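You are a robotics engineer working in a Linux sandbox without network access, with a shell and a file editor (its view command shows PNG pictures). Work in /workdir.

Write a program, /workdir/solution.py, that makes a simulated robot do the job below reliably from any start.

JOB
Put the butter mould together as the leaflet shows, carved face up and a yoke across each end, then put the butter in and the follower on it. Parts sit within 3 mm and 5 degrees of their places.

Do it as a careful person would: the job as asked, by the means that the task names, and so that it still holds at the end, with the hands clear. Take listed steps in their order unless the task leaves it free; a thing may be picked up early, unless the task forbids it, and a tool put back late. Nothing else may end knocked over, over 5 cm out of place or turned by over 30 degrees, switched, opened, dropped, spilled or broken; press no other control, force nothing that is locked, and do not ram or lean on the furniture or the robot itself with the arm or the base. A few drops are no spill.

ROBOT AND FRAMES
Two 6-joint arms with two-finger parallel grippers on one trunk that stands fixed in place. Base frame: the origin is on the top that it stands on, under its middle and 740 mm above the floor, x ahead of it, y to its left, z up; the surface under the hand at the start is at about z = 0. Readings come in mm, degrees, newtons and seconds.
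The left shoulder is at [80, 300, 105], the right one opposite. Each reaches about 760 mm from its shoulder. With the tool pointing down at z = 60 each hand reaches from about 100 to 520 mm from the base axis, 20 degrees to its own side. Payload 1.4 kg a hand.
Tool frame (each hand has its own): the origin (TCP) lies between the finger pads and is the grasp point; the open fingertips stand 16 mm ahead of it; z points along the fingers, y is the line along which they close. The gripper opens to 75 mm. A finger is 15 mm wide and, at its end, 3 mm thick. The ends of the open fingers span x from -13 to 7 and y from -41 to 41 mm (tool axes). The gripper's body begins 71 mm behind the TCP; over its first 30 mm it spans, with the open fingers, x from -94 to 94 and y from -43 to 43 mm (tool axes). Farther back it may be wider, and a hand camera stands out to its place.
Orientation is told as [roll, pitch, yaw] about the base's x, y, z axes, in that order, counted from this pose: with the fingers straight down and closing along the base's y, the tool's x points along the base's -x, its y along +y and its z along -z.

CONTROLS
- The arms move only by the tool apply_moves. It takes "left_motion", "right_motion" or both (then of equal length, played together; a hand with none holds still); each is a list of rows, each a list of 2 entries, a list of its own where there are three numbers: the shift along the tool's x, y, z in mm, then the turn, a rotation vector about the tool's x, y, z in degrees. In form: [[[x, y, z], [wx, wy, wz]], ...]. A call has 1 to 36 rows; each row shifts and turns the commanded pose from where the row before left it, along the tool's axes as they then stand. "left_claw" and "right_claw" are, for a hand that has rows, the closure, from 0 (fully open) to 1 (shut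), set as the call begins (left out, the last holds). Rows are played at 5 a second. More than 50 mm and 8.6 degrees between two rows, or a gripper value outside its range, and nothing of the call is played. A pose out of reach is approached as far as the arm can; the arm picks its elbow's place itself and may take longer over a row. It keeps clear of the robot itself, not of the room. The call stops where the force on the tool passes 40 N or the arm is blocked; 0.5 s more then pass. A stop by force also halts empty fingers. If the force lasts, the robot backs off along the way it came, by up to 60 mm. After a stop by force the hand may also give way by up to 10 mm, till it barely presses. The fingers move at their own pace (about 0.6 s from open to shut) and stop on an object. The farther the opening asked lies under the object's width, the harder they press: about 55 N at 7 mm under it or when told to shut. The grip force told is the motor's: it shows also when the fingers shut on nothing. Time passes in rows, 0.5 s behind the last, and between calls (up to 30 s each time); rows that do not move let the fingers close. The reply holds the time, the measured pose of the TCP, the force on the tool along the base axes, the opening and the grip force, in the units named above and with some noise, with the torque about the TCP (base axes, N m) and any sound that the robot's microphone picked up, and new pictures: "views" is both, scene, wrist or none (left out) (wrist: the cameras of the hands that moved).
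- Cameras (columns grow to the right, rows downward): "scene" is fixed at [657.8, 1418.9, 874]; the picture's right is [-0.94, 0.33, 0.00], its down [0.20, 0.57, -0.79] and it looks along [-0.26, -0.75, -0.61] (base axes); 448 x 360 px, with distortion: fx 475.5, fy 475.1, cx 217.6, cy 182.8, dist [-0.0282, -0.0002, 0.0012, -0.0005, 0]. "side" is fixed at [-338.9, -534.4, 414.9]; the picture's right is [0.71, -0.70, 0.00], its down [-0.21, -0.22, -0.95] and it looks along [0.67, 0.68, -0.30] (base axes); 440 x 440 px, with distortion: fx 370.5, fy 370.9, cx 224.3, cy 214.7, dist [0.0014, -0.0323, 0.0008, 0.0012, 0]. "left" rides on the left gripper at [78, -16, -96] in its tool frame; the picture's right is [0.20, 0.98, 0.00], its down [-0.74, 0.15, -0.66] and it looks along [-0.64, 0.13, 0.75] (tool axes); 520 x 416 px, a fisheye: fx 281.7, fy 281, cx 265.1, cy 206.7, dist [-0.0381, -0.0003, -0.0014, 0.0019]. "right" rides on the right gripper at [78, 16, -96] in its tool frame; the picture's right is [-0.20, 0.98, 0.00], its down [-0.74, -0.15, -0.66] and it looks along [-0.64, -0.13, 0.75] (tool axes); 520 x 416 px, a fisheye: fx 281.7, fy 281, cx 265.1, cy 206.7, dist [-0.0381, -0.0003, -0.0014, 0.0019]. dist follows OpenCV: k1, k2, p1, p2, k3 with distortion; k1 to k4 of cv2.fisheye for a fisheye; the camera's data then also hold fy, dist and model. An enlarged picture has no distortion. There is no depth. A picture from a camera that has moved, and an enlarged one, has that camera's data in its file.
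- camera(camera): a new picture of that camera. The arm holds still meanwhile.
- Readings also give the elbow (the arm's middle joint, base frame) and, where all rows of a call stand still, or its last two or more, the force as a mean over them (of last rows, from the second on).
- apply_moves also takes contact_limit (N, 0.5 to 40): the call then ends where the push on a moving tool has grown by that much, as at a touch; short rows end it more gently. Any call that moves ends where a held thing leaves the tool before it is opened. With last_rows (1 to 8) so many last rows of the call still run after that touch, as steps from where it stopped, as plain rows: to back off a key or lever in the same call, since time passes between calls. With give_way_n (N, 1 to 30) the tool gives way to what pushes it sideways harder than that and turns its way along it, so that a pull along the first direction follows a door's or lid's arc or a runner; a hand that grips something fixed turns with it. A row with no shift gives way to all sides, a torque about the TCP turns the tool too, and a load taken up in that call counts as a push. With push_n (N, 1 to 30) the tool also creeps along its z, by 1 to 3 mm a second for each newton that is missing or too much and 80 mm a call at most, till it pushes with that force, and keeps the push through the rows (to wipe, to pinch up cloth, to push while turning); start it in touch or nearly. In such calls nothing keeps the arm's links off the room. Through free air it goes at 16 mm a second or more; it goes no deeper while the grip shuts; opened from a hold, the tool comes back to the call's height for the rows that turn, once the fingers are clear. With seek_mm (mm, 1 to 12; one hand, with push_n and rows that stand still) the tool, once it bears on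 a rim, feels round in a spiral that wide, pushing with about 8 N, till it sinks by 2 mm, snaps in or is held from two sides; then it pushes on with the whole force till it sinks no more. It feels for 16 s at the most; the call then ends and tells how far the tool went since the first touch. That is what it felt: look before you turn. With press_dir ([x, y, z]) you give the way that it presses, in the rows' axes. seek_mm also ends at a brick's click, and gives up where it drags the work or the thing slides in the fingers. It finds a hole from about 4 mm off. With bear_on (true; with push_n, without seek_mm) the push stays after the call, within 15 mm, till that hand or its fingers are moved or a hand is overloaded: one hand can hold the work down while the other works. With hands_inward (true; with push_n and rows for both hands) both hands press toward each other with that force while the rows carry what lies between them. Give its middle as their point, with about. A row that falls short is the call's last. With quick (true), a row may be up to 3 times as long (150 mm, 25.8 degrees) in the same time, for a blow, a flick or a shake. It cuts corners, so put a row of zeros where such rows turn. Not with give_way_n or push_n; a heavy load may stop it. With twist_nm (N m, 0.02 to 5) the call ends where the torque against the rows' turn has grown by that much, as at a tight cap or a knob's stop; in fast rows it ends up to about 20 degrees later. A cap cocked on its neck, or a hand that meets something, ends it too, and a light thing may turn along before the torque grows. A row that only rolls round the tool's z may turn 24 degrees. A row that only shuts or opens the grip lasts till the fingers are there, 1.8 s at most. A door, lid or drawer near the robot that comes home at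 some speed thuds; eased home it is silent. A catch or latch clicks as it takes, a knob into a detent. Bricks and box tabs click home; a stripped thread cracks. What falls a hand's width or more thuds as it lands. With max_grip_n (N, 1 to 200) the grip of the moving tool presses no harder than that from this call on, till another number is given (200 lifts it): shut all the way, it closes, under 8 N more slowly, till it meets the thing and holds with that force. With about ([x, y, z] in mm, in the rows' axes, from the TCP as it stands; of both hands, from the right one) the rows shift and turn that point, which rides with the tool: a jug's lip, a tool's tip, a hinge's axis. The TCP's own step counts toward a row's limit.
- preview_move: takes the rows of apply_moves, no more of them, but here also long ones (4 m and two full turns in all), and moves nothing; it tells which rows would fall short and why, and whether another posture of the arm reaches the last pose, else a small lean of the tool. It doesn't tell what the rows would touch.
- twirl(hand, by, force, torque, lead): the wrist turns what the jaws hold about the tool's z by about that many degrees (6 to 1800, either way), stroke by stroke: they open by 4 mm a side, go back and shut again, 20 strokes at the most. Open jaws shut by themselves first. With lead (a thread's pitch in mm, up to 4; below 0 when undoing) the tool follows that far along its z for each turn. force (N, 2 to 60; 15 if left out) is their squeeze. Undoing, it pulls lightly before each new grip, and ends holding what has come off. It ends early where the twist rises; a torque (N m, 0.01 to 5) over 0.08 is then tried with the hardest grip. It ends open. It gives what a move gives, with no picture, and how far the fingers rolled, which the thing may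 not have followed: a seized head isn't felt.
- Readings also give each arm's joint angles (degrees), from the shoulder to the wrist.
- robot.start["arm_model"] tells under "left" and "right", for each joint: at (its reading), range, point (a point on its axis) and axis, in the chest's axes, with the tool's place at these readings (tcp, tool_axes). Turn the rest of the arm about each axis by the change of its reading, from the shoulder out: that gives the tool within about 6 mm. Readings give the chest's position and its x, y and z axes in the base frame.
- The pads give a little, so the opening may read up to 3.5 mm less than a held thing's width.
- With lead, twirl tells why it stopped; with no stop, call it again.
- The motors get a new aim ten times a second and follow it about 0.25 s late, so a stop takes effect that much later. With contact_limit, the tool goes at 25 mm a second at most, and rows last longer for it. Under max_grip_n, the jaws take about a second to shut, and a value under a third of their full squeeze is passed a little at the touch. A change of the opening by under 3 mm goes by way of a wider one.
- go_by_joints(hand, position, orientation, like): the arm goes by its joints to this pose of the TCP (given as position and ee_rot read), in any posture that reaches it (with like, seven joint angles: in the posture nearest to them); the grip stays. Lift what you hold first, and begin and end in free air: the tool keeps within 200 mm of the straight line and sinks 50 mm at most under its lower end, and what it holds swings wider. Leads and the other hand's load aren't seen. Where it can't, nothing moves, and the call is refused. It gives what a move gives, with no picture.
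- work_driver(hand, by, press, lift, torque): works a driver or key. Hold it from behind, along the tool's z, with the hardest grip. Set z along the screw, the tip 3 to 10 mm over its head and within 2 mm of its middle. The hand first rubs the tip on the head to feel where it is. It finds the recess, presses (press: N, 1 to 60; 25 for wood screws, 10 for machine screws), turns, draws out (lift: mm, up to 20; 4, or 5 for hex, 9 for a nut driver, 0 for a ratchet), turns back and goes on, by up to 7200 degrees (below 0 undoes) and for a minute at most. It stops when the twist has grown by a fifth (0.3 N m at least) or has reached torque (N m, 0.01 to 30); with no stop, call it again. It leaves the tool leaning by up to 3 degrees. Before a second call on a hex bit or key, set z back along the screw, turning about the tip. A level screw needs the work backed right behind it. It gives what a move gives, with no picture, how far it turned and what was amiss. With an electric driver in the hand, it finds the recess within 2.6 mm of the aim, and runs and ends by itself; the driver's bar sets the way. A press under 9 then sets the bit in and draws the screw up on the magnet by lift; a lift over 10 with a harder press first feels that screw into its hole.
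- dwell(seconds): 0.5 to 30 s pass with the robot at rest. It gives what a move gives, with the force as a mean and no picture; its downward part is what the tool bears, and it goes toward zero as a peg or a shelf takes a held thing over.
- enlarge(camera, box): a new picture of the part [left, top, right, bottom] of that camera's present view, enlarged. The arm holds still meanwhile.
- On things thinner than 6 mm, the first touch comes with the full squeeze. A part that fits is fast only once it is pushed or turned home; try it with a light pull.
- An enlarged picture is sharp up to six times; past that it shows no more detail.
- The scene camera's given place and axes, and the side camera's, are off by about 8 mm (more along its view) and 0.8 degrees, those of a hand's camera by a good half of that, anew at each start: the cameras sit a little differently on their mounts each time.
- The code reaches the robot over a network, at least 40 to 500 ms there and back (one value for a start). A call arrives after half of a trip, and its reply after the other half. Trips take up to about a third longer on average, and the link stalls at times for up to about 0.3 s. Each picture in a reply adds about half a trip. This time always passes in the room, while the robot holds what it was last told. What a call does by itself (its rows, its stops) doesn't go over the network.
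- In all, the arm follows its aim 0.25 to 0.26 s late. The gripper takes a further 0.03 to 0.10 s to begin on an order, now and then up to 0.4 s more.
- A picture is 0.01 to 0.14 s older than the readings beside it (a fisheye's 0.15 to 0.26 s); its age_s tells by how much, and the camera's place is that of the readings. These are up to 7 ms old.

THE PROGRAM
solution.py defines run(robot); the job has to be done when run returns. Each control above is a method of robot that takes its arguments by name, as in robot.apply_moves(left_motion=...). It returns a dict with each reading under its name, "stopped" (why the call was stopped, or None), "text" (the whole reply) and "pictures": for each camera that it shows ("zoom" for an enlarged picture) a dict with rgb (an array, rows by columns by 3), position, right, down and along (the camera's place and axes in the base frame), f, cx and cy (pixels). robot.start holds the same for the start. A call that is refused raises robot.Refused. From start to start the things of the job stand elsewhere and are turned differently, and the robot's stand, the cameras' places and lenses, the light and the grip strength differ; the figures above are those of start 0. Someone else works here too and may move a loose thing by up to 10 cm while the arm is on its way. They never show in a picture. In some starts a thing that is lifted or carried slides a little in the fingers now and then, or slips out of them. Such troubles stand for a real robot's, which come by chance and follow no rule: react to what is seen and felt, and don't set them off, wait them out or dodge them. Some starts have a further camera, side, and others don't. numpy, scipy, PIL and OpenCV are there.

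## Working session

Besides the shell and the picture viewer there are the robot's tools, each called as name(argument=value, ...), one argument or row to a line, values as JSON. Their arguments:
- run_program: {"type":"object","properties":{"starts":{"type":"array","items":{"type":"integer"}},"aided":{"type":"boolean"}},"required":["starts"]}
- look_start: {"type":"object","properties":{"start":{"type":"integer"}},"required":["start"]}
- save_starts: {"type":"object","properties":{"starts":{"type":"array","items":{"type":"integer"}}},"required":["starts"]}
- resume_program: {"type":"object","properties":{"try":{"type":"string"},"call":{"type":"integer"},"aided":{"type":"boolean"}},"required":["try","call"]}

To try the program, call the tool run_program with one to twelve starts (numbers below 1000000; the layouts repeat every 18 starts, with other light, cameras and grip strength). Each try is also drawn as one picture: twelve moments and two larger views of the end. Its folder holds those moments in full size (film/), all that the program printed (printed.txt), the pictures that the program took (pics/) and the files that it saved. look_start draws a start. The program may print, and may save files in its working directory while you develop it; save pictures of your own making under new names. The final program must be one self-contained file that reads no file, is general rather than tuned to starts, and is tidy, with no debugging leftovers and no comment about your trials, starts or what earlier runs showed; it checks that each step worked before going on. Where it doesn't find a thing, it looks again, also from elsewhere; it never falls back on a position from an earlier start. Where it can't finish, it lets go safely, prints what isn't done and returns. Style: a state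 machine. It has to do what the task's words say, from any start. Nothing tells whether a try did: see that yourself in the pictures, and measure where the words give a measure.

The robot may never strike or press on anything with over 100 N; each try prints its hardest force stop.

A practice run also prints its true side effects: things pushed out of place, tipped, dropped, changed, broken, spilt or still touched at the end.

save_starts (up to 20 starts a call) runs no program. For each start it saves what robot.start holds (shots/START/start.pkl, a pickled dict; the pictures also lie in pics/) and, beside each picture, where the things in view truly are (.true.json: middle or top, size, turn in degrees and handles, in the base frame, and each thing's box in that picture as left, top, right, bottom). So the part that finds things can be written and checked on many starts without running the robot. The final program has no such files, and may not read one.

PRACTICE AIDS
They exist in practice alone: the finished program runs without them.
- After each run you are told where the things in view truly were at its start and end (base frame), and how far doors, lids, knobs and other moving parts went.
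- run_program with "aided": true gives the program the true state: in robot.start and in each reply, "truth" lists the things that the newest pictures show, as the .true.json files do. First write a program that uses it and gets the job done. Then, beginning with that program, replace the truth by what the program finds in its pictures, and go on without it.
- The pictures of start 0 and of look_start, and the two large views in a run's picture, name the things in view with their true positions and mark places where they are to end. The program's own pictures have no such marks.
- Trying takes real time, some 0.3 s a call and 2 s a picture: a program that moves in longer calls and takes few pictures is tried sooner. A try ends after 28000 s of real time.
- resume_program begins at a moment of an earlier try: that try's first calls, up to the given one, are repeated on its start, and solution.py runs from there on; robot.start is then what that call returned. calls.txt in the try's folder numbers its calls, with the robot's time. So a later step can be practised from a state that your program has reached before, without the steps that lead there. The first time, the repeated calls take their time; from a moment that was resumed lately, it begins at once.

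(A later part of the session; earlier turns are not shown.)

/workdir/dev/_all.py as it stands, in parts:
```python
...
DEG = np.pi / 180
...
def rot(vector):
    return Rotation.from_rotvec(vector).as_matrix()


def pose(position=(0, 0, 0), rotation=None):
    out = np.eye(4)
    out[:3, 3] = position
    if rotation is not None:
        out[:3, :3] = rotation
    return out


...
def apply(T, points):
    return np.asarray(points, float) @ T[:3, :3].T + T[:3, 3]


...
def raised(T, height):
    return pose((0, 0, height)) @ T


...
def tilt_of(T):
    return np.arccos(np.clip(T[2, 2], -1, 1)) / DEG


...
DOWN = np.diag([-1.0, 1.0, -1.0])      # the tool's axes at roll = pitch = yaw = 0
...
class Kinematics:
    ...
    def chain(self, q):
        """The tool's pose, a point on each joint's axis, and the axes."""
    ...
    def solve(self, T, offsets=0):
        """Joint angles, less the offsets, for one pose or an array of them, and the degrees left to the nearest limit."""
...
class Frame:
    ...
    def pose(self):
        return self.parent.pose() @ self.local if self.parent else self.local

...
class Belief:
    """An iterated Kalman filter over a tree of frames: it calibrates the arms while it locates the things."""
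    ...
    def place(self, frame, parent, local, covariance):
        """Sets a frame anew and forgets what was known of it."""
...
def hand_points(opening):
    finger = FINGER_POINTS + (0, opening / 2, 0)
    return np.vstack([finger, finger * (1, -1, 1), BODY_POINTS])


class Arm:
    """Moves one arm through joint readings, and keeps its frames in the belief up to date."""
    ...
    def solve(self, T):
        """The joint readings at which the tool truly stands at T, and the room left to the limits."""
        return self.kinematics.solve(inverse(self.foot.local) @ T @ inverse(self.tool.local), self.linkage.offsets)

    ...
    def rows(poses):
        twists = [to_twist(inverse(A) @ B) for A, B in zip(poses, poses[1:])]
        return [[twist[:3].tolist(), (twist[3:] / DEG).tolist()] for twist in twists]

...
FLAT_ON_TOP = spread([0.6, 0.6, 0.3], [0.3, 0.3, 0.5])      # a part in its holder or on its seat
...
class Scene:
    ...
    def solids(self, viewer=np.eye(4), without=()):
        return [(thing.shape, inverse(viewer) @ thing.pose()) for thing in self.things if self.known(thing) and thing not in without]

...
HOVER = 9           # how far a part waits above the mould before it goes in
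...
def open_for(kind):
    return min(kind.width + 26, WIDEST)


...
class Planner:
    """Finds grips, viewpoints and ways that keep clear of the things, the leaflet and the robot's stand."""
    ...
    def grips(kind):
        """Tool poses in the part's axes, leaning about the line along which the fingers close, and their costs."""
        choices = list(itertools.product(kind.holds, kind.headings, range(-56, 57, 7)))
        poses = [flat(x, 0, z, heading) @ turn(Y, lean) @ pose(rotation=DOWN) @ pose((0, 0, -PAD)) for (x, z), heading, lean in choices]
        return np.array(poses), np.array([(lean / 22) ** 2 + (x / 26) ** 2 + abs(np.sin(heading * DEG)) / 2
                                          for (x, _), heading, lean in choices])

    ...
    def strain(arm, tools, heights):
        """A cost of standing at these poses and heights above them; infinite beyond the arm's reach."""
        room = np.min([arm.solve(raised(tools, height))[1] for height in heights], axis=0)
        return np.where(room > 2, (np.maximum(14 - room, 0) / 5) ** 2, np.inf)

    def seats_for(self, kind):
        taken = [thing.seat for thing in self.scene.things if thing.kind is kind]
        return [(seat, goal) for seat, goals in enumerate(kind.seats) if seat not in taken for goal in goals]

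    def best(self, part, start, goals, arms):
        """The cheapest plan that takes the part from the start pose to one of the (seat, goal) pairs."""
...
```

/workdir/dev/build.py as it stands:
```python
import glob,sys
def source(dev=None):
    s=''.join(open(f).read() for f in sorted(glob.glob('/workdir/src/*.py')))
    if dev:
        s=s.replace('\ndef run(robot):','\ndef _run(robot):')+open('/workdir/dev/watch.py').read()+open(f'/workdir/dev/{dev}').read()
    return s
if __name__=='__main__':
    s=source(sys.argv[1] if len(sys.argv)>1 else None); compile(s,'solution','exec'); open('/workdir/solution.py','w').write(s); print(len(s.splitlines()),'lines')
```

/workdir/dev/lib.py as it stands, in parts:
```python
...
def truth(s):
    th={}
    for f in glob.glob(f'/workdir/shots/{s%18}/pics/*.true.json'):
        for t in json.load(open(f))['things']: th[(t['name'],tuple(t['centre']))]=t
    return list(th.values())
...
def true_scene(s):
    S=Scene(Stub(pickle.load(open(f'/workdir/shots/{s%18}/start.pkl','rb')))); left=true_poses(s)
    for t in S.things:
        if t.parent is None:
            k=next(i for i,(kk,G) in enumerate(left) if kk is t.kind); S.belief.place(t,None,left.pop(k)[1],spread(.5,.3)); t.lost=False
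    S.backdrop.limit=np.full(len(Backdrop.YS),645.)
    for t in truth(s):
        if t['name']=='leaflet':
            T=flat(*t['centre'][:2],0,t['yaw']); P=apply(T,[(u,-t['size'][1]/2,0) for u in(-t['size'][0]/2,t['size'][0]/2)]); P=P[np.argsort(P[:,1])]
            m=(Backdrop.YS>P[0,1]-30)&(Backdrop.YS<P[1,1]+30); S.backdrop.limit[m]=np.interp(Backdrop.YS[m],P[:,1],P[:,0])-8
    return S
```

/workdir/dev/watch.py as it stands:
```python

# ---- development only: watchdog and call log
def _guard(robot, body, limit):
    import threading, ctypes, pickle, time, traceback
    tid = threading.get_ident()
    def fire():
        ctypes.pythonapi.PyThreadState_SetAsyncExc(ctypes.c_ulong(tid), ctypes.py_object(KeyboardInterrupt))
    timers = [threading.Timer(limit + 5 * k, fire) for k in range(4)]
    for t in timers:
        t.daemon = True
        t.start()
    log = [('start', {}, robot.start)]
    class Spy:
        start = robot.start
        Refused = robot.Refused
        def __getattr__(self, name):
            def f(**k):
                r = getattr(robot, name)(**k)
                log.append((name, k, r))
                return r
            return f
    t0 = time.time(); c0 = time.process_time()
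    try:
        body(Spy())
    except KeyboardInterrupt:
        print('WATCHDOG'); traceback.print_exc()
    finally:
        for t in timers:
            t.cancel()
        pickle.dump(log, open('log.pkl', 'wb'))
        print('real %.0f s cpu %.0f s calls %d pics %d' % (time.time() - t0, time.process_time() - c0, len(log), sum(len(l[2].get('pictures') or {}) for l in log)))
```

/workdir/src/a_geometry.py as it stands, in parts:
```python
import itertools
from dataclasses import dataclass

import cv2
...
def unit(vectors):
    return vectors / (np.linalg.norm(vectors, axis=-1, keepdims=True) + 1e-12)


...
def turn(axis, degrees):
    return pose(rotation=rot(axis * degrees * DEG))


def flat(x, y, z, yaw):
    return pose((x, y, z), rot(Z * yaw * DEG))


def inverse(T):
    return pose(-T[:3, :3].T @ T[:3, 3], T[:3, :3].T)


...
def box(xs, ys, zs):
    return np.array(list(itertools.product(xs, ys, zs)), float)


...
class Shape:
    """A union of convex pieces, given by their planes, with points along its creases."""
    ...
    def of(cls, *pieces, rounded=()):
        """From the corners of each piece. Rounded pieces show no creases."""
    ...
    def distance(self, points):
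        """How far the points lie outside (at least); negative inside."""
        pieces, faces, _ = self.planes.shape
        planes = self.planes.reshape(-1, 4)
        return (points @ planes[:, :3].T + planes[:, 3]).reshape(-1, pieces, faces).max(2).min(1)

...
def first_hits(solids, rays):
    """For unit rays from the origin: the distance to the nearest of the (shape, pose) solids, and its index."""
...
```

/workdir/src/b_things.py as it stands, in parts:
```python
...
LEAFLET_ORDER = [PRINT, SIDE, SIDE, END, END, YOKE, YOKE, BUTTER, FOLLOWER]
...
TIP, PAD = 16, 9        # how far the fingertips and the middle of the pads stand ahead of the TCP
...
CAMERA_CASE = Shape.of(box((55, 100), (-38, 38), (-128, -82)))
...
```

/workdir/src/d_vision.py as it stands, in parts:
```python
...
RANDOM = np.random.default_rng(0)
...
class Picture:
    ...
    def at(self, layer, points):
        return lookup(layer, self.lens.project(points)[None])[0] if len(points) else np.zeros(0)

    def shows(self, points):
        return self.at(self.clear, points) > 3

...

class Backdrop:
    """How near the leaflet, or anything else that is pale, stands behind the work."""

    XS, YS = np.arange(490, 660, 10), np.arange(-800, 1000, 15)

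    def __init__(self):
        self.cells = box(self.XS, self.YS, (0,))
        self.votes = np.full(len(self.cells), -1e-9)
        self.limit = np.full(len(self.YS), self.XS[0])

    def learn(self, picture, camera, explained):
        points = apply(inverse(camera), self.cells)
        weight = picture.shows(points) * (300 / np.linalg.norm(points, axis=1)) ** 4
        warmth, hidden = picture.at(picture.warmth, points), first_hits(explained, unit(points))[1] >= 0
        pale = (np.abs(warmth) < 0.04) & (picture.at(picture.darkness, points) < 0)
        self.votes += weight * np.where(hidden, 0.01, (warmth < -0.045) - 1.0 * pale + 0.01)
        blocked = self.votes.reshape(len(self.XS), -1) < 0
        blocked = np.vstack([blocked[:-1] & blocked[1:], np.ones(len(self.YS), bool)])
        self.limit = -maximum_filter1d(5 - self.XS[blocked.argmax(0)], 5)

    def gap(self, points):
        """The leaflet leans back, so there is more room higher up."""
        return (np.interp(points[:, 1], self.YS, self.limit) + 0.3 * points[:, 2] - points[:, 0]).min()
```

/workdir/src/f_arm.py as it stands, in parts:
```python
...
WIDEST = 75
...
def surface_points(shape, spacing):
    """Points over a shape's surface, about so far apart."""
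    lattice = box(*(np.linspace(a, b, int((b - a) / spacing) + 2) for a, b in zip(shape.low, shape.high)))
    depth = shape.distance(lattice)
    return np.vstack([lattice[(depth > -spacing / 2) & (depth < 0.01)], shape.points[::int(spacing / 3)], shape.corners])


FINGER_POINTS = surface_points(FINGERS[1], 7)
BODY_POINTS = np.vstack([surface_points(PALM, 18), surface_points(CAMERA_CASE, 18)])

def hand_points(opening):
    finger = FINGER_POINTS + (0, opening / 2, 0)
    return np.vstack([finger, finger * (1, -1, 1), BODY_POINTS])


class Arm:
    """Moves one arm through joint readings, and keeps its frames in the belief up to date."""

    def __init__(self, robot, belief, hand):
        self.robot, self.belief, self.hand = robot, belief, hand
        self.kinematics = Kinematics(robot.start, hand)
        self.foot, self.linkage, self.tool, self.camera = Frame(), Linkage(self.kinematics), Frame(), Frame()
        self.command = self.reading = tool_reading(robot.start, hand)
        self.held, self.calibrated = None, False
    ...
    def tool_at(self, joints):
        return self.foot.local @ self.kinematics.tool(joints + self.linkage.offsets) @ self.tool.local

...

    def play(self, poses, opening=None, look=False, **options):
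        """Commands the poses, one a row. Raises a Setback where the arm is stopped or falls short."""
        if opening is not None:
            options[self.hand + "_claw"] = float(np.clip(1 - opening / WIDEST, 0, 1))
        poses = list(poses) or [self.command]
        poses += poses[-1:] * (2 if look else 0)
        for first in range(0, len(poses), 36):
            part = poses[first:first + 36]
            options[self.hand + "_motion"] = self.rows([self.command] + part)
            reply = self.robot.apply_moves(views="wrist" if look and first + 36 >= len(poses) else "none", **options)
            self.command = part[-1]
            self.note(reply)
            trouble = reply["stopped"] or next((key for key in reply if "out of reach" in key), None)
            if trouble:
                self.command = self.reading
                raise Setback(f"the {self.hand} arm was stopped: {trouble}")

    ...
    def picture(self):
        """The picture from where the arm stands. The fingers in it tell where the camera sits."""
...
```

```bash
cd /workdir; cat > dev/feas2.py <<'E'
from lib import *
for s in range(18):
    S=true_scene(s); P=Planner(S); out=[]; t0=time.time()
    for kind in LEAFLET_ORDER:
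        plans=[P.best(t,t.pose(),P.seats_for(kind),S.arms) for t in S.things if t.kind is kind and t.seat is None]
        plans=[p for p in plans if p]
        if plans:
            p=min(plans,key=lambda p:p.cost); part,seat,goal=p.part,p.seat,p.goal
        else:
            part=next(t for t in S.things if t.kind is kind and t.seat is None); seat,goal=P.seats_for(kind)[0]
            G,c=P.grips(kind); txt=''; oth=S.solids(without=[part])
            for a in S.arms:
                pk=P.strain(a,part.pose()@G,(0,36))<np.inf
                pl=[P.strain(a,raised(S.base.pose()@g,kind.entry.drop)@G,(0,kind.entry.sink-kind.entry.drop+HOVER))<np.inf for _,g in P.seats_for(kind)]
                both=[(i,g) for (_,g),m in zip(P.seats_for(kind),pl) for i in np.flatnonzero(m&pk)]
                txt+=' | %s pick %d place %s both %d'%(a.hand[0],pk.sum(),[int(m.sum()) for m in pl],len(both))
                if both: txt+=' '+str([(round(180-tilt_of(G[i])),round(P.gap(a,part.pose()@G[i],open_for(kind),oth)),round(P.gap(a,raised(S.base.pose()@g,kind.entry.drop)@G[i],kind.width,oth))) for i,g in both[:6]]).replace(' ','')
            print(s,kind.name,txt)
        S.belief.place(part,S.base,goal,FLAT_ON_TOP); part.seat=seat
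S=true_scene(0); a=S.arms[0]
for z in (25,60,100,145,180):
    print('z',z,[(lean,[int(max([r for r in range(100,800,5) if a.solve(pose((60+r,300,z),rot(ax*-lean*DEG)@rot(Z*yaw*DEG)@DOWN))[1]>2],default=0)) for ax,yaw in((Y,0),)]) for lean in(-20,-10,0,5,10,20,30,45)])
E
timeout 500 python3 dev/feas2.py
```

```text
1 butter  | l pick 14 place [8, 8] both 6 [(56,0,-1),(49,12,-1),(42,22,-1),(35,22,-1),(28,9,0),(21,-4,0)] | r pick 21 place [0, 0] both 0
2 print block  | l pick 47 place [31, 31] both 29 [(56,-70,0),(49,-68,0),(42,-67,0),(35,-67,0),(28,-69,1),(21,-70,1)] | r pick 0 place [46, 46] both 0
2 butter  | l pick 1 place [8, 8] both 0 | r pick 9 place [13, 13] both 7 [(56,0,-1),(49,16,-1),(42,22,-1),(35,22,-1),(28,23,0),(21,23,0)]
3 butter  | l pick 7 place [9, 9] both 7 [(56,5,-1),(49,21,-1),(42,27,-1),(35,27,-1),(28,28,0),(21,28,0)] | r pick 15 place [0, 0] both 0
5 end board  | l pick 6 place [19, 19] both 6 [(56,-57,5),(49,-57,6),(56,-57,8),(49,-57,10),(56,-57,11),(49,-57,13)] | r pick 23 place [25, 25] both 14 [(35,-55,10),(28,-47,11),(21,-36,11),(14,-33,10),(7,-32,8),(0,-29,7)]
7 butter  | l pick 5 place [9, 9] both 5 [(56,9,-1),(49,25,-1),(42,31,-1),(35,31,-1),(28,32,0)] | r pick 29 place [0, 0] both 0
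8 yoke  | l pick 1 place [70, 70] both 1 [(49,-61,-3)] | r pick 91 place [47, 47] both 50 [(56,-17,0),(49,-11,0),(42,-5,0),(35,10,0),(28,8,1),(21,3,1)]
9 end board  | l pick 0 place [5, 5] both 0 | r pick 34 place [23, 23] both 23 [(56,-65,5),(49,-64,6),(42,-61,8),(35,-56,10),(28,-48,11),(21,-33,11)]
10 butter  | l pick 4 place [18, 18] both 4 [(56,0,-1),(49,16,-1),(42,19,-1),(35,19,-1)] | r pick 26 place [5, 5] both 2 [(35,19,-1),(28,19,0)]
11 end board  | l pick 12 place [42, 42] both 0 | r pick 52 place [45, 45] both 46 [(56,17,-51),(49,21,-41),(42,24,-29),(35,30,-28),(28,31,-28),(21,31,-24)]
12 butter  | l pick 3 place [7, 7] both 3 [(56,0,-1),(49,16,-1),(42,22,-1)] | r pick 25 place [5, 5] both 5 [(56,0,-1),(49,16,-1),(42,22,-1),(35,22,-1),(28,23,0)]
13 butter  | l pick 2 place [18, 18] both 2 [(56,0,-1),(49,16,-1)] | r pick 26 place [5, 5] both 6 [(28,23,0),(56,0,-1),(49,16,-1),(42,22,-1),(35,22,-1),(28,23,0)]
14 butter  | l pick 0 place [8, 8] both 0 | r pick 30 place [7, 7] both 11 [(35,29,-1),(28,30,0),(21,30,0),(14,31,1),(56,7,-1),(49,19,-1)]
15 butter  | l pick 0 place [7, 7] both 0 | r pick 17 place [8, 8] both 8 [(56,-69,-1),(49,-69,-1),(42,-69,-1),(35,-69,-1),(28,-69,0),(21,-69,0)]
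16 butter  | l pick 1 place [8, 8] both 1 [(56,7,-1)] | r pick 14 place [7, 7] both 7 [(56,7,-1),(49,23,-1),(42,29,-1),(35,29,-1),(28,30,0),(21,30,0)]
z 25 [(-20, [340]), (-10, [400]), (0, [455]), (5, [475]), (10, [500]), (20, [540]), (30, [585]), (45, [650])]
z 60 [(-20, [300]), (-10, [375]), (0, [440]), (5, [465]), (10, [485]), (20, [530]), (30, [575]), (45, [640])]
z 100 [(-20, [225]), (-10, [325]), (0, [405]), (5, [435]), (10, [465]), (20, [510]), (30, [555]), (45, [625])]
z 145 [(-20, [0]), (-10, [0]), (0, [340]), (5, [385]), (10, [425]), (20, [485]), (30, [530]), (45, [605])]
z 180 [(-20, [0]), (-10, [0]), (0, [0]), (5, [310]), (10, [375]), (20, [460]), (30, [505]), (45, [585])]
```

```bash
cd /workdir; cat > dev/exp4.py <<'E'

def body(robot):
    import re,pickle
    B=Belief(); a=Arm(robot,B,'left'); K=a.kinematics; out=[]
    def probe(tag,mk,rs):
        rs=[r for r in rs if K.solve(mk(r))[1]>1]
        if not rs: return
        P=[a.command,raised(mk(rs[0]),30) if K.solve(raised(mk(rs[0]),30))[1]>1 else mk(rs[0])]+[mk(r) for r in rs]
        try: t=robot.preview_move(left_motion=a.rows(P))['text']
        except robot.Refused as e: t='REF '+str(e)
        out.append((tag,rs,t))
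    for z in (24,64,110):
        for yaw in (0,45,90):
            for lean in (-30,-15,0,15):
                probe(('base',z,yaw,lean),lambda r:pose((K.foot[0]+r,K.foot[1],z),rot(Y*-lean*DEG)@rot(Z*yaw*DEG)@DOWN),range(250,40,-7))
    for z in (24,110):
        for yaw in (-90,-45,0):
            probe(('mast',z,yaw,0),lambda r:pose((20+r*.8,r*.6,z),rot(Z*yaw*DEG)@DOWN),range(230,0,-8))
    pickle.dump(out,open('probe.pkl','wb')); print(len(out),out[2][2][:600])
def run(robot):
    _guard(robot,body,300)
E
python3 dev/build.py exp4.py; timeout 100 python3 dev/mock1.py 0 2>&1 | tail -3
```

```text
1068 lines
39 every row is in reach
real 1 s cpu 1 s calls 40 pics 4
sim time 0
```

run_program(
  starts=[0],
)

```text
start 0: the program ran to its end; ended at 10 s after 39 calls; force stops 0; side effects: none; picture: runs/009_start0/film.png
truly, at the start (base frame, mm): mould base middle [360.0, 342.0, 11.0], turned 41.0 degrees; carved print block middle [60.0, 544.0, 10.0], turned -54.0 degrees; side board middle [429.0, 602.0, 42.0], turned -77.0 degrees; end board middle [195.0, 97.0, 44.0], turned -78.0 degrees; dark yoke middle [472.0, 84.0, 16.0], turned 28.0 degrees; side board middle [367.0, 588.0, 42.0], turned 103.0 degrees; end board middle [182.0, 156.0, 44.0], turned -78.0 degrees; dark yoke middle [371.0, 162.0, 16.0], turned 62.0 degrees; block of cold butter middle [154.0, -6.0, 18.0], turned -11.0 degrees; follower with a knob middle [350.0, 807.0, 21.0], turned 77.0 degrees; leaflet middle [670.0, 227.0, 133.0], turned -84.0 degrees; end board holder middle [189.0, 126.0, 11.0], turned -78.0 degrees; side board holder middle [398.0, 595.0, 11.0], turned -77.0 degrees; marble slab middle [315.0, 5.0, 5.0], turned -90.0 degrees; dairy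 salt jar middle [745.0, -285.0, 55.0], turned -82.0 degrees; chives jar middle [733.0, -185.0, 55.0], turned -102.0 degrees
truly, at the end (base frame, mm): mould base middle [360.0, 342.0, 11.0], turned 41.0 degrees; carved print block middle [60.0, 544.0, 10.0], turned -54.0 degrees; side board middle [429.0, 602.0, 42.0], turned -77.0 degrees; end board middle [195.0, 97.0, 44.0], turned -78.0 degrees; dark yoke middle [472.0, 84.0, 16.0], turned 28.0 degrees; side board middle [367.0, 588.0, 42.0], turned 103.0 degrees; end board middle [182.0, 156.0, 44.0], turned -78.0 degrees; dark yoke middle [371.0, 162.0, 16.0], turned 62.0 degrees; block of cold butter middle [154.0, -6.0, 18.0], turned -11.0 degrees; follower with a knob middle [350.0, 807.0, 21.0], turned 77.0 degrees; leaflet middle [670.0, 227.0, 133.0], turned -84.0 degrees; end board holder middle [189.0, 126.0, 11.0], turned -78.0 degrees; side board holder middle [398.0, 595.0, 11.0], turned -77.0 degrees; marble slab middle [315.0, 5.0, 5.0], turned -90.0 degrees; dairy salt jar middle [745.0, -285.0, 55.0], turned -82.0 degrees; chives jar middle [733.0, -185.0, 55.0], turned -102.0 degrees
39 left hand would fall short: row 16, 17, 18, 19, 20, 21, 22, 23, 24, 25, 26, 27, 28, 29, 30, 31 (row 16: the arm would meet the robot's body; short by 10.0 mm and 0.0 degrees; no clear posture reaches the last pose from here)
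real 22 s cpu 1 s calls 40 pics 4
```

```bash
cd /workdir; cat > dev/t2.py <<'E'
from lib import *
import re
S=true_scene(0); a=S.arms[0]; K=a.kinematics; hp=hand_points(75)
for tag,rs,t in pickle.load(open('runs/009_start0/probe.pkl','rb')):
    m=re.search(r'\(row (\d+): ([^;]*);',t); k,z,yaw,lean=tag
    last=rs[-1] if not m else (rs[int(m[1])-3] if int(m[1])>2 else None)
    if last is None: print(tag,'none',rs[0],m[2]); continue
    T=pose((K.foot[0]+last,K.foot[1],z),rot(Y*-lean*DEG)@rot(Z*yaw*DEG)@DOWN) if k=='base' else pose((20+last*.8,last*.6,z),rot(Z*yaw*DEG)@DOWN)
    P=apply(T,hp)-(K.foot*[1,1,0] if k=='base' else (20,0,0)); r=np.hypot(P[:,0],P[:,1]); i=r.argmin()
    print(tag,'last ok',last,'of',rs[-1],m[2][14:] if m else 'FREE','nearest r %.0f at z %.0f'%(r[i],P[i,2]),'| low r %.0f'%r[P[:,2]<110].min(initial=999),K.solve(T)[0].round()[1:4])
E
timeout 100 python3 dev/t2.py
```

```text
('base', 24, 0, -30) last ok 103 of 47 meet the robot's body nearest r 57 at z 145 | low r 97 [  9. 133.  68.]
('base', 24, 0, -15) last ok 131 of 47 meet the robot's body nearest r 56 at z 129 | low r 126 [ -1. 134.  62.]
('base', 24, 0, 0) last ok 159 of 47 meet the robot's body nearest r 59 at z 152 | low r 59 [-11. 138.  53.]
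('base', 24, 0, 15) last ok 194 of 47 meet the robot's body nearest r 64 at z 122 | low r 69 [-18. 142.  41.]
('base', 24, 45, -30) last ok 75 of 47 meet the robot's body nearest r 45 at z 27 | low r 45 [  1. 140.  69.]
('base', 24, 45, -15) last ok 82 of 47 meet the robot's body nearest r 37 at z 124 | low r 51 [-15. 145.  65.]
('base', 24, 45, 0) last ok 96 of 47 meet the robot's body nearest r 30 at z 152 | low r 30 [-30. 150.  60.]
('base', 24, 45, 15) last ok 117 of 47 meet the robot's body nearest r 23 at z 129 | low r 29 [-43. 154.  54.]
('base', 24, 90, -30) last ok 96 of 47 meet the robot's body nearest r 53 at z 30 | low r 53 [ -2. 139.  73.]
('base', 24, 90, -15) last ok 117 of 47 meet the robot's body nearest r 71 at z 86 | low r 71 [-14. 143.  66.]
('base', 24, 90, 0) last ok 131 of 47 meet the robot's body nearest r 69 at z 92 | low r 69 [-28. 149.  59.]
('base', 24, 90, 15) last ok 138 of 47 meet the robot's body nearest r 38 at z 245 | low r 52 [-43. 156.  53.]
('base', 64, 0, -30) last ok 89 of 47 meet the robot's body nearest r 43 at z 185 | low r 84 [  1. 131.  78.]
('base', 64, 0, -15) last ok 110 of 47 meet the robot's body nearest r 35 at z 169 | low r 106 [-10. 132.  73.]
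('base', 64, 0, 0) last ok 145 of 47 meet the robot's body nearest r 45 at z 192 | low r 143 [-17. 133.  64.]
('base', 64, 0, 15) last ok 180 of 47 meet the robot's body nearest r 50 at z 162 | low r 166 [-24. 137.  53.]
('base', 64, 45, -30) last ok 89 of 47 meet the robot's body nearest r 57 at z 67 | low r 57 [ -2. 132.  79.]
('base', 64, 45, -15) last ok 89 of 47 meet the robot's body nearest r 42 at z 165 | low r 58 [-17. 137.  75.]
('base', 64, 45, 0) last ok 103 of 47 meet the robot's body nearest r 35 at z 192 | low r 67 [-30. 141.  70.]
('base', 64, 45, 15) last ok 117 of 47 meet the robot's body nearest r 23 at z 169 | low r 67 [-44. 146.  64.]
('base', 64, 90, -30) last ok 103 of 47 meet the robot's body nearest r 60 at z 70 | low r 60 [ -6. 132.  83.]
('base', 64, 90, -15) last ok 110 of 47 meet the robot's body nearest r 64 at z 126 | low r 67 [-19. 136.  77.]
('base', 64, 90, 0) last ok 131 of 47 meet the robot's body nearest r 69 at z 132 | low r 72 [-30. 141.  70.]
('base', 64, 90, 15) last ok 145 of 54 meet the robot's body nearest r 45 at z 285 | low r 70 [-43. 147.  62.]
('base', 110, 0, -15) last ok 82 of 68 meet the robot's body nearest r 7 at z 215 | low r 80 [-19. 128.  86.]
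('base', 110, 0, 0) last ok 96 of 54 meet the robot's body nearest r 4 at z 238 | low r 97 [-30. 130.  80.]
('base', 110, 0, 15) last ok 124 of 47 meet the robot's body nearest r 6 at z 208 | low r 123 [-38. 133.  71.]
('base', 110, 45, -15) last ok 96 of 82 meet the robot's body nearest r 47 at z 212 | low r 64 [-18. 127.  86.]
('base', 110, 45, 0) last ok 96 of 61 meet the robot's body nearest r 30 at z 238 | low r 66 [-32. 131.  81.]
('base', 110, 45, 15) last ok 103 of 54 meet the robot's body nearest r 14 at z 217 | low r 71 [-45. 135.  76.]
('base', 110, 90, -15) last ok 138 of 138 FREE nearest r 92 at z 172 | low r 95 [-15. 123.  87.]
('base', 110, 90, 0) last ok 110 of 89 meet the robot's body nearest r 48 at z 178 | low r 68 [-35. 132.  83.]
('base', 110, 90, 15) last ok 124 of 75 meet the robot's body nearest r 25 at z 331 | low r 78 [-46. 137.  76.]
('mast', 24, -90, 0) last ok 102 of 6 meet the robot's body nearest r 20 at z 125 | low r 20 [  8. 120.  52.]
('mast', 24, -45, 0) last ok 86 of 6 meet the robot's body nearest r 23 at z 109 | low r 23 [  8. 120.  52.]
('mast', 24, 0, 0) last ok 86 of 6 meet the robot's body nearest r 14 at z 152 | low r 14 [  2. 126.  52.]
('mast', 110, -90, 0) last ok 54 of 6 meet the robot's body nearest r 0 at z 181 | low r 14 [ 9. 99. 73.]
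('mast', 110, -45, 0) last ok 46 of 6 meet the robot's body nearest r 1 at z 121 | low r 3 [  7. 100.  72.]
('mast', 110, 0, 0) last ok 62 of 6 meet the robot's body nearest r 5 at z 238 | low r 43 [ -1. 109.  72.]
```

```bash
cd /workdir; python3 - <<'E'
p='src/d_vision.py'; s=open(p).read()
a=s.index("class Backdrop:")
s=s[:a]+'''class Tabletop:
    """Where the bare table has been seen, and how near the pale leaflet stands behind the work."""

    XS, YS, BACK = np.arange(100, 660, 10), np.arange(-800, 1000, 15), 490

    def __init__(self):
        self.cells = box(self.XS, self.YS, (0,))
        self.votes = np.full(len(self.cells), -1e-9)
        self.limit = np.full(len(self.YS), self.BACK)

    def learn(self, picture, camera, explained):
        points = apply(inverse(camera), self.cells)
        weight = picture.shows(points) * (300 / np.linalg.norm(points, axis=1)) ** 4
        warmth, hidden = picture.at(picture.warmth, points), first_hits(explained, unit(points))[1] >= 0
        pale = (np.abs(warmth) < 0.04) & (picture.at(picture.darkness, points) < 0)
        self.votes += weight * (0.001 + ~hidden * (1.0 * (warmth < -0.045) - pale))
        blocked = (self.votes.reshape(len(self.XS), -1) < 0) & (self.XS[:, None] >= self.BACK)
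        blocked = np.vstack([blocked[:-1] & blocked[1:], np.ones(len(self.YS), bool)])
        self.limit = -maximum_filter1d(5 - self.XS[blocked.argmax(0)], 5)

    def bare(self, place, radius):
        return (self.votes[np.linalg.norm(self.cells - place, axis=1) < radius] > 0.05).all()

    def gap(self, points):
        """The room in front of the leaflet, which leans back."""
        return (np.interp(points[:, 1], self.YS, self.limit) + 0.3 * points[:, 2] - points[:, 0]).min() - 8
'''
open(p,'w').write(s)
for p in('src/g_scene.py','dev/lib.py'):
    s=open(p).read().replace('backdrop','table').replace('Backdrop','Tabletop'); open(p,'w').write(s)
s=open('dev/lib.py').read().replace("    for t in truth(s):\n        if t['name']=='leaflet':","    S.table.votes[:]=1\n    for t in truth(s):\n        if t['name']=='leaflet':"); open('dev/lib.py','w').write(s)
p='src/b_things.py'; s=open(p).read().replace("drop=18","drop=20.5"); open(p,'w').write(s)
p='src/f_arm.py'; s=open(p).read()
s=s.replace('''def hand_points(opening):
    finger = FINGER_POINTS + (0, opening / 2, 0)
    return np.vstack([finger, finger * (1, -1, 1), BODY_POINTS])
''','''def finger_points(opening):
    finger = FINGER_POINTS + (0, opening / 2, 0)
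    return np.vstack([finger, finger * (1, -1, 1)])


def hand_points(opening):
    return np.vstack([finger_points(opening), BODY_POINTS])
''')
s=s.replace('''    def play(self,''','''    def may_stand_at(self, T):
        """Asks the robot whether the hand would keep clear of its body all round this pose."""
        now, goal = self.kinematics.solve(self.command)[0], self.solve(T)[0]
        path = np.vstack([np.linspace(a, b, 7)[1:] for a, b in ((now, hub(now)), (hub(now), hub(goal)), (hub(goal), goal))])
        poses = [self.command, *map(self.kinematics.tool, path)]
        poses += [pose(3 * way) @ poses[-1] for way in (X, Y, -X, -Y)]
        reply = self.robot.preview_move(**{self.hand + "_motion": self.rows(poses)})
        return not re.search(rf"\\b(?:{'|'.join(map(str, range(len(path), len(poses))))})\\b", reply["text"].split("(")[0])

    def play(self,''')
s=s.replace('''class Arm:''','''def hub(joints):
    """The posture with the same swivel and roll in which the hand is high up and drawn in."""
    return joints * (1, 0, 0, 0, 0, 1) + (0, -8, 78, 72, 90, 0)


class Arm:''')
open(p,'w').write(s)
p='src/a_geometry.py'; s=open(p).read().replace("import itertools\n","import itertools\nimport re\n"); open(p,'w').write(s)
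E
cat > src/h_plan.py <<'E'


# ---------------------------------------------------------------- planning

CRUISE = 108        # hand and load travel above this height, over all that stands on the table
HOVER = 9           # how far a part waits above the mould before it goes in
MAST = np.array([20, 0, 500])
DETOUR = 14         # the cost of setting a part down on the way to take it anew


def gap_to(solids, points):
    gap = 50.0
    for shape, T in solids:
        local = (points - T[:3, 3]) @ T[:3, :3]
        local = local[np.all((local > shape.low - gap) & (local < shape.high + gap), axis=1)]
        if len(local):
            gap = min(gap, shape.distance(local).min())
    return gap


def gap_to_post(top, radius, points):
    return np.linalg.norm(np.column_stack([points[:, :2] - top[:2], np.maximum(points[:, 2] - top[2], 0)]), axis=1).min() - radius


def open_for(kind):
    return min(kind.width + 26, WIDEST)


@dataclass
class Plan:
    arm: Arm
    part: Thing
    grip: np.ndarray        # the tool in the part's axes
    seat: int               # None where the part is only set down on the table
    goal: np.ndarray        # the part on the base, or on the table
    cost: float


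class Planner:
    """Finds grips and ways that keep clear of the things, the leaflet and the robot's stand."""

    def __init__(self, scene):
        self.scene = scene
        self.failures = []      # plans that have not worked
        self.answers = {}       # what the robot has told about poses close to its body

    def stand_gap(self, points):
        return min(gap_to_post(MAST, 45, points),
                   *(gap_to_post(arm.kinematics.foot + 25 * Z, 58, points) for arm in self.scene.arms))

    def body_gap(self, arm, joints, load):
        """A cautious guess of the room between the stand and the arm with its load, given in the tool's axes."""
        links = arm.kinematics.chain(joints)[1]
        limbs = np.linspace(links[1:4], links[2:5], 6).reshape(-1, 3)
        return min(self.stand_gap(apply(arm.tool_at(joints), load)), gap_to_post(MAST, 75, limbs))

    def crowding(self, arm, T, opening, solids, least):
        """A cost of the hand standing at this pose; infinite where it has less than the least room."""
        hand = hand_points(opening)
        points = apply(T, hand)
        gap = min(gap_to(solids, points), points[:, 2].min(), self.scene.table.gap(points),
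                  self.stand_gap(apply(T, finger_points(opening))))
        tight = 15 - self.body_gap(arm, arm.solve(T)[0], hand)
        if gap < least or tight > 55:
            return np.inf
        key = arm, T.round(1).tobytes()
        if tight > 0 and key not in self.answers:
            self.answers[key] = arm.may_stand_at(T)
        return max(least + 4 - gap, 0) / 2 + max(tight, 0) / 20 if self.answers.get(key, True) else np.inf

    @staticmethod
    def aloft(arm, joints, load):
        """The posture above this one from which the arm can travel: straight up or, out of reach, by the shoulder."""
        for _ in range(40):
            T = arm.tool_at(joints)
            missing = CRUISE + 6 - apply(T, load)[:, 2].min()
            if missing < 0.5:
                break
            higher, room = arm.solve(raised(T, min(missing, 10)))
            joints = higher if room > 5 else joints - (0, 1.5, 0, 0, 0, 0)
        return joints

    def way(self, arm, goal, load):
        """Joint waypoints from where the arm stands up, across and down to the goal; None if there is no clear way."""
        ends = np.array([self.aloft(arm, joints, load) for joints in (arm.joints, goal)])

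        def gaps(joints):
            T = arm.tool_at(joints)
            points = apply(T, load)
            return np.array([points[:, 2].min() - CRUISE + 10, 5 * arm.solve(T)[1], self.scene.table.gap(points),
                             self.body_gap(arm, joints, load)])

        least = np.minimum(6, np.minimum(*map(gaps, ends)) - 2)
        hubs = hub(ends)
        detours = [[], *[[ends.mean(0) + share * (hubs - ends).mean(0)] for share in (0.3, 0.6, 1)], (ends + hubs) / 2, hubs]
        for detour in detours:
            path = [ends[0], *detour, ends[1]]
            if all((gaps(joints) > least).all() for a, b in zip(path, path[1:])
                   for joints in np.linspace(a, b, 3 + int(np.abs(b - a).max() / 8))[1:]):
                return [*path, goal]
        return None

    @staticmethod
    def grips(kind):
        """Tool poses in the part's axes, leaning about the line along which the fingers close, and their costs."""
        choices = list(itertools.product(kind.holds, kind.headings, range(-56, 57, 7)))
        poses = [flat(x, 0, z, heading) @ turn(Y, lean) @ pose(rotation=DOWN) @ pose((0, 0, -PAD)) for (x, z), heading, lean in choices]
        return np.array(poses), np.array([(lean / 22) ** 2 + (x / 26) ** 2 + abs(np.sin(heading * DEG)) / 2
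                                          for (x, _), heading, lean in choices])

    @staticmethod
    def strain(arm, tools, height):
        """A cost of going from these poses up by the height; infinite beyond the arm's reach."""
        room = np.minimum(arm.solve(tools)[1], arm.solve(raised(tools, height))[1])
        return np.where(room > 1.5, (np.maximum(14 - room, 0) / 5) ** 2, np.inf)

    def seats_for(self, kind):
        taken = [thing.seat for thing in self.scene.things if thing.kind is kind]
        return [(seat, goal) for seat, goals in enumerate(kind.seats) if seat not in taken for goal in goals]

    def best(self, part, start, goals, arms):
        """The cheapest plan that takes the part from the start pose to one of the (seat, goal) pairs, if any."""
        kind, base = part.kind, self.scene.base.pose()
        grips, costs = self.grips(kind)
        others, options = self.scene.solids(without=[part]), []
        for arm in arms:
            taking = costs + self.strain(arm, start @ grips, 32)
            for failed in self.failures:
                taking = taking + 3 * (failed.arm is arm and failed.part is part) * (np.abs(grips - failed.grip)[:, :3, :3].max((1, 2)) < 0.2)
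            for seat, goal in goals:
                end = goal if seat is None else raised(base @ goal, kind.entry.drop)
                total = taking + self.strain(arm, end @ grips, 32 if seat is None else kind.entry.sink - kind.entry.drop + HOVER)
                options += [(Plan(arm, part, grips[i], seat, goal, total[i]), end) for i in np.flatnonzero(total < np.inf)]
        best, least = None, np.inf
        for plan, end in sorted(options, key=lambda option: option[0].cost)[:200]:
            if plan.cost < least:
                plan.cost += self.crowding(plan.arm, end @ plan.grip, kind.width, others, 0.8)
            if plan.cost < least:
                plan.cost += self.crowding(plan.arm, start @ plan.grip, open_for(kind), [*others, (part.shape, start)], 3)
            if plan.cost < least:
                best, least = plan, plan.cost
        return best

    def by_way_of_table(self, part):
        """A plan that sets the part down on a free spot from which it can be taken to a seat."""
        scene, start, options = self.scene, part.pose(), []
        others, middle = scene.solids(without=[part]), (start[:2, 3] + scene.base.pose()[:2, 3]) / 2
        spots = [flat(*place, 0, RANDOM.uniform(0, 360)) for place in RANDOM.uniform((150, -450), (440, 600), (400, 2))]
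        spots.sort(key=lambda spot: np.linalg.norm(spot[:2, 3] - middle))
        free = (spot for spot in spots if self.stand_gap(spot[None, :3, 3]) > 130 and scene.table.bare(spot[:3, 3], 45)
                and gap_to(others, apply(spot, part.shape.points[::4])) > 28)
        for spot in itertools.islice(free, 30):
            onward = self.best(part, spot, self.seats_for(part.kind), scene.arms)
            plan = onward and self.best(part, start, [(None, spot)], scene.arms)
            if plan:
                plan.cost += onward.cost + DETOUR
                options.append(plan)
            if len(options) == 4:
                break
        return min(options, key=lambda plan: plan.cost, default=None)

    def choose(self, parts):
        """The plan to follow next for one or two parts of a kind, with an eye to the one that is left."""
        goals = self.seats_for(parts[0].kind)
        plans = [self.best(part, part.pose(), [goal for goal in goals if goal[0] == seat], self.scene.arms)
                 for part in parts for seat in {seat for seat, _ in goals}]
        plans = [plan for plan in plans if plan]

        def outlook(plan):
            rest = [other.cost for other in plans if other.part is not plan.part and other.seat != plan.seat]
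            return 1.01 * plan.cost + min(rest + [2 * DETOUR])

        plan = min(plans, key=outlook, default=None)
        if plan is None or plan.cost > 1.5 * DETOUR:
            plans = [plan, *map(self.by_way_of_table, parts)]
            plan = min(filter(None, plans), key=lambda plan: plan.cost, default=None)
        return plan
E
cat >> dev/lib.py <<'E'
ASKED=[0]
_real=np.vstack([surface_points(Shape.of(box((-94,9),(-25,25),(-101,-68)),box((-70,-15),(-40,40),(-240,-68))),12),surface_points(CAMERA_CASE,18)])
def fake_oracle(arm,T):
    ASKED[0]+=1; P=apply(T,np.vstack([_real,finger_points(75)]))
    return gap_to_post(arm.kinematics.foot+5*Z,56,P)>0 and gap_to_post(np.array([20,0,30]),55,P)>0 and gap_to_post(np.array([0,0,500]),30,P)>0
E
cat > dev/feas.py <<'E'
from lib import *
Arm.may_stand_at=fake_oracle
for s in range(18):
    S=true_scene(s); P=Planner(S); out=[]; t0=time.time(); ASKED[0]=0
    for kind in LEAFLET_ORDER:
      for rep in range(3):
        parts=[t for t in S.things if t.kind is kind and t.seat is None]; p=P.choose(parts)
        if p:
            part,seat,goal=p.part,p.seat,p.goal
            pad=apply(p.grip,[0,0,PAD]); out.append('%s%s%+d/%d(%.0f)%s'%(kind.name[:2],p.arm.hand[0].upper(),round(pad[0]),round(180-tilt_of(p.grip)),p.cost,'>' if seat is None else ''))
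        else:
            part=parts[0]; seat,goal=P.seats_for(kind)[0]; out.append(kind.name[:2].upper()+':----')
        S.belief.place(part,S.base if seat is not None else None,goal,FLAT_ON_TOP); part.seat=seat
        if seat is not None: break
    print('%2d'%s,' '.join('%-13s'%o for o in out),'%.1fs'%(time.time()-t0),ASKED[0])
E
timeout 500 python3 dev/feas.py
```

```text
 0 prL+0/0(1)    siL+0/14(0)   siL+0/28(2)   enL+0/14(0)   enL+0/14(1)   yoL+0/0(2)    yoL+0/14(2)   buL+0/7(3)    foL+0/35(4)   0.4s 4
 1 prL+0/0(1)    siL+0/7(0)    siL+0/0(4)    enL+0/14(1)   enL+0/35(5)   yoL+44/21(5)  yoR-44/35(6)  buL+0/28(6)   foL+0/14(1)   0.5s 3
 2 prL+20/7(4)   siL+0/0(0)    siL+0/7(0)    enR+0/14(0)   enL+0/21(1)   yoL+0/7(2)    yoR+0/14(2)   buR+0/21(2)   foL+0/14(0)   0.6s 7
 3 prL+0/0(1)    siL+0/0(0)    siL+0/7(1)    enL+0/7(2)    enL+0/7(2)    yoL+0/7(2)    yoL+0/7(2)    buL+0/21(2)   foL+0/42(4)   0.9s 0
 4 prL-20/21(6)  siL+0/7(0)    siL+0/14(1)   enL+0/7(0)    enL+0/7(1)    yoL+0/7(2)    yoL+0/7(2)    buL+0/7(2)    foL+0/14(1)   0.7s 18
 5 prR-20/14(3)  siR-20/21(2)  siR+20/35(3)  enR+0/14(0)   enR+0/7(3)    yoR+0/14(2)   yoR+0/14(3)   buR+0/7(1)    foR+0/7(0)    0.8s 7
 6 prL+0/0(1)    siL+0/7(0)    siL+0/7(0)    enL+0/7(0)    enL+0/14(1)   yoL+0/7(2)    yoL+44/21(5)  buL+0/7(1)    foL+0/7(0)    0.6s 3
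 7 prL+0/0(1)    siL+0/0(0)    siL+20/7(6)   enL+0/7(2)    enR+0/35(3)   yoL+0/7(2)    yoL+44/14(5)  buL+0/28(3)   foL+0/7(0)    0.6s 5
 8 prL+0/0(1)    siL+0/7(0)    siL+0/7(0)    enR+0/14(0)   enR+0/21(1)   yoL+44/14(4)  yoR-24/7(10)  buR+0/14(1)   foL+0/21(1)   1.1s 10
 9 prR+0/0(1)    siL+0/14(0)   siL+0/14(1)   enR+0/14(0)   enR+0/14(1)   yoR+0/7(2)    yoR+0/14(2)   buR+0/14(2)   foL+0/21(2)   0.7s 33
10 prL+0/0(1)    siL+0/0(0)    siL+0/0(0)    enL+0/7(0)    enL+0/21(1)   yoR+0/14(4)   yoL+44/14(4)  buR+0/28(4)   foL+0/7(0)    0.5s 2
11 prR+0/0(1)    siL+0/0(0)    siL+0/0(0)    enR+0/7(2)    enR+0/21(4)   yoR+0/0(2)    yoR+24/21(4)  buR+0/14(1)   foL+0/14(0)   1.0s 38
12 prL+0/0(1)    siL+0/7(0)    siL+0/7(0)    enR+0/21(1)   enL+0/35(3)   yoR+0/14(3)   yoR-44/35(6)  buR+0/35(4)   foL+0/14(1)   0.5s 5
13 prL+0/0(1)    siL+0/7(0)    siL+0/14(0)   enL+0/7(0)    enL+0/14(1)   yoR+0/14(3)   yoL-44/14(4)  buR+0/35(4)   foL+0/7(0)    0.5s 3
14 prL+0/7(1)    siL+0/0(0)    siL+0/7(0)    enR+0/14(1)   enR+0/35(3)   yoR+0/7(2)    yoR-44/21(6)  buR+0/14(2)   foL+0/14(0)   0.7s 1
15 prL+0/14(3)   siL+0/7(0)    siL+0/14(1)   enR+0/14(0)   enR+0/21(1)   yoR+0/7(2)    yoL+0/14(2)   buR+0/14(16)> buR+0/14(1)   foR+0/14(1)   0.6s 5
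16 prL+0/7(1)    siL+0/0(0)    siL+0/7(0)    enL+0/7(1)    enR+0/21(1)   yoL+0/7(2)    yoR+0/14(3)   buR+0/21(2)   foL+0/14(0)   0.5s 14
17 prL+0/0(1)    siL+0/0(0)    siL+0/0(0)    enL+0/7(0)    enL+0/14(1)   yoL+0/7(2)    yoR-44/21(5)  buL+0/7(1)    foL+0/7(0)    0.4s 0
```

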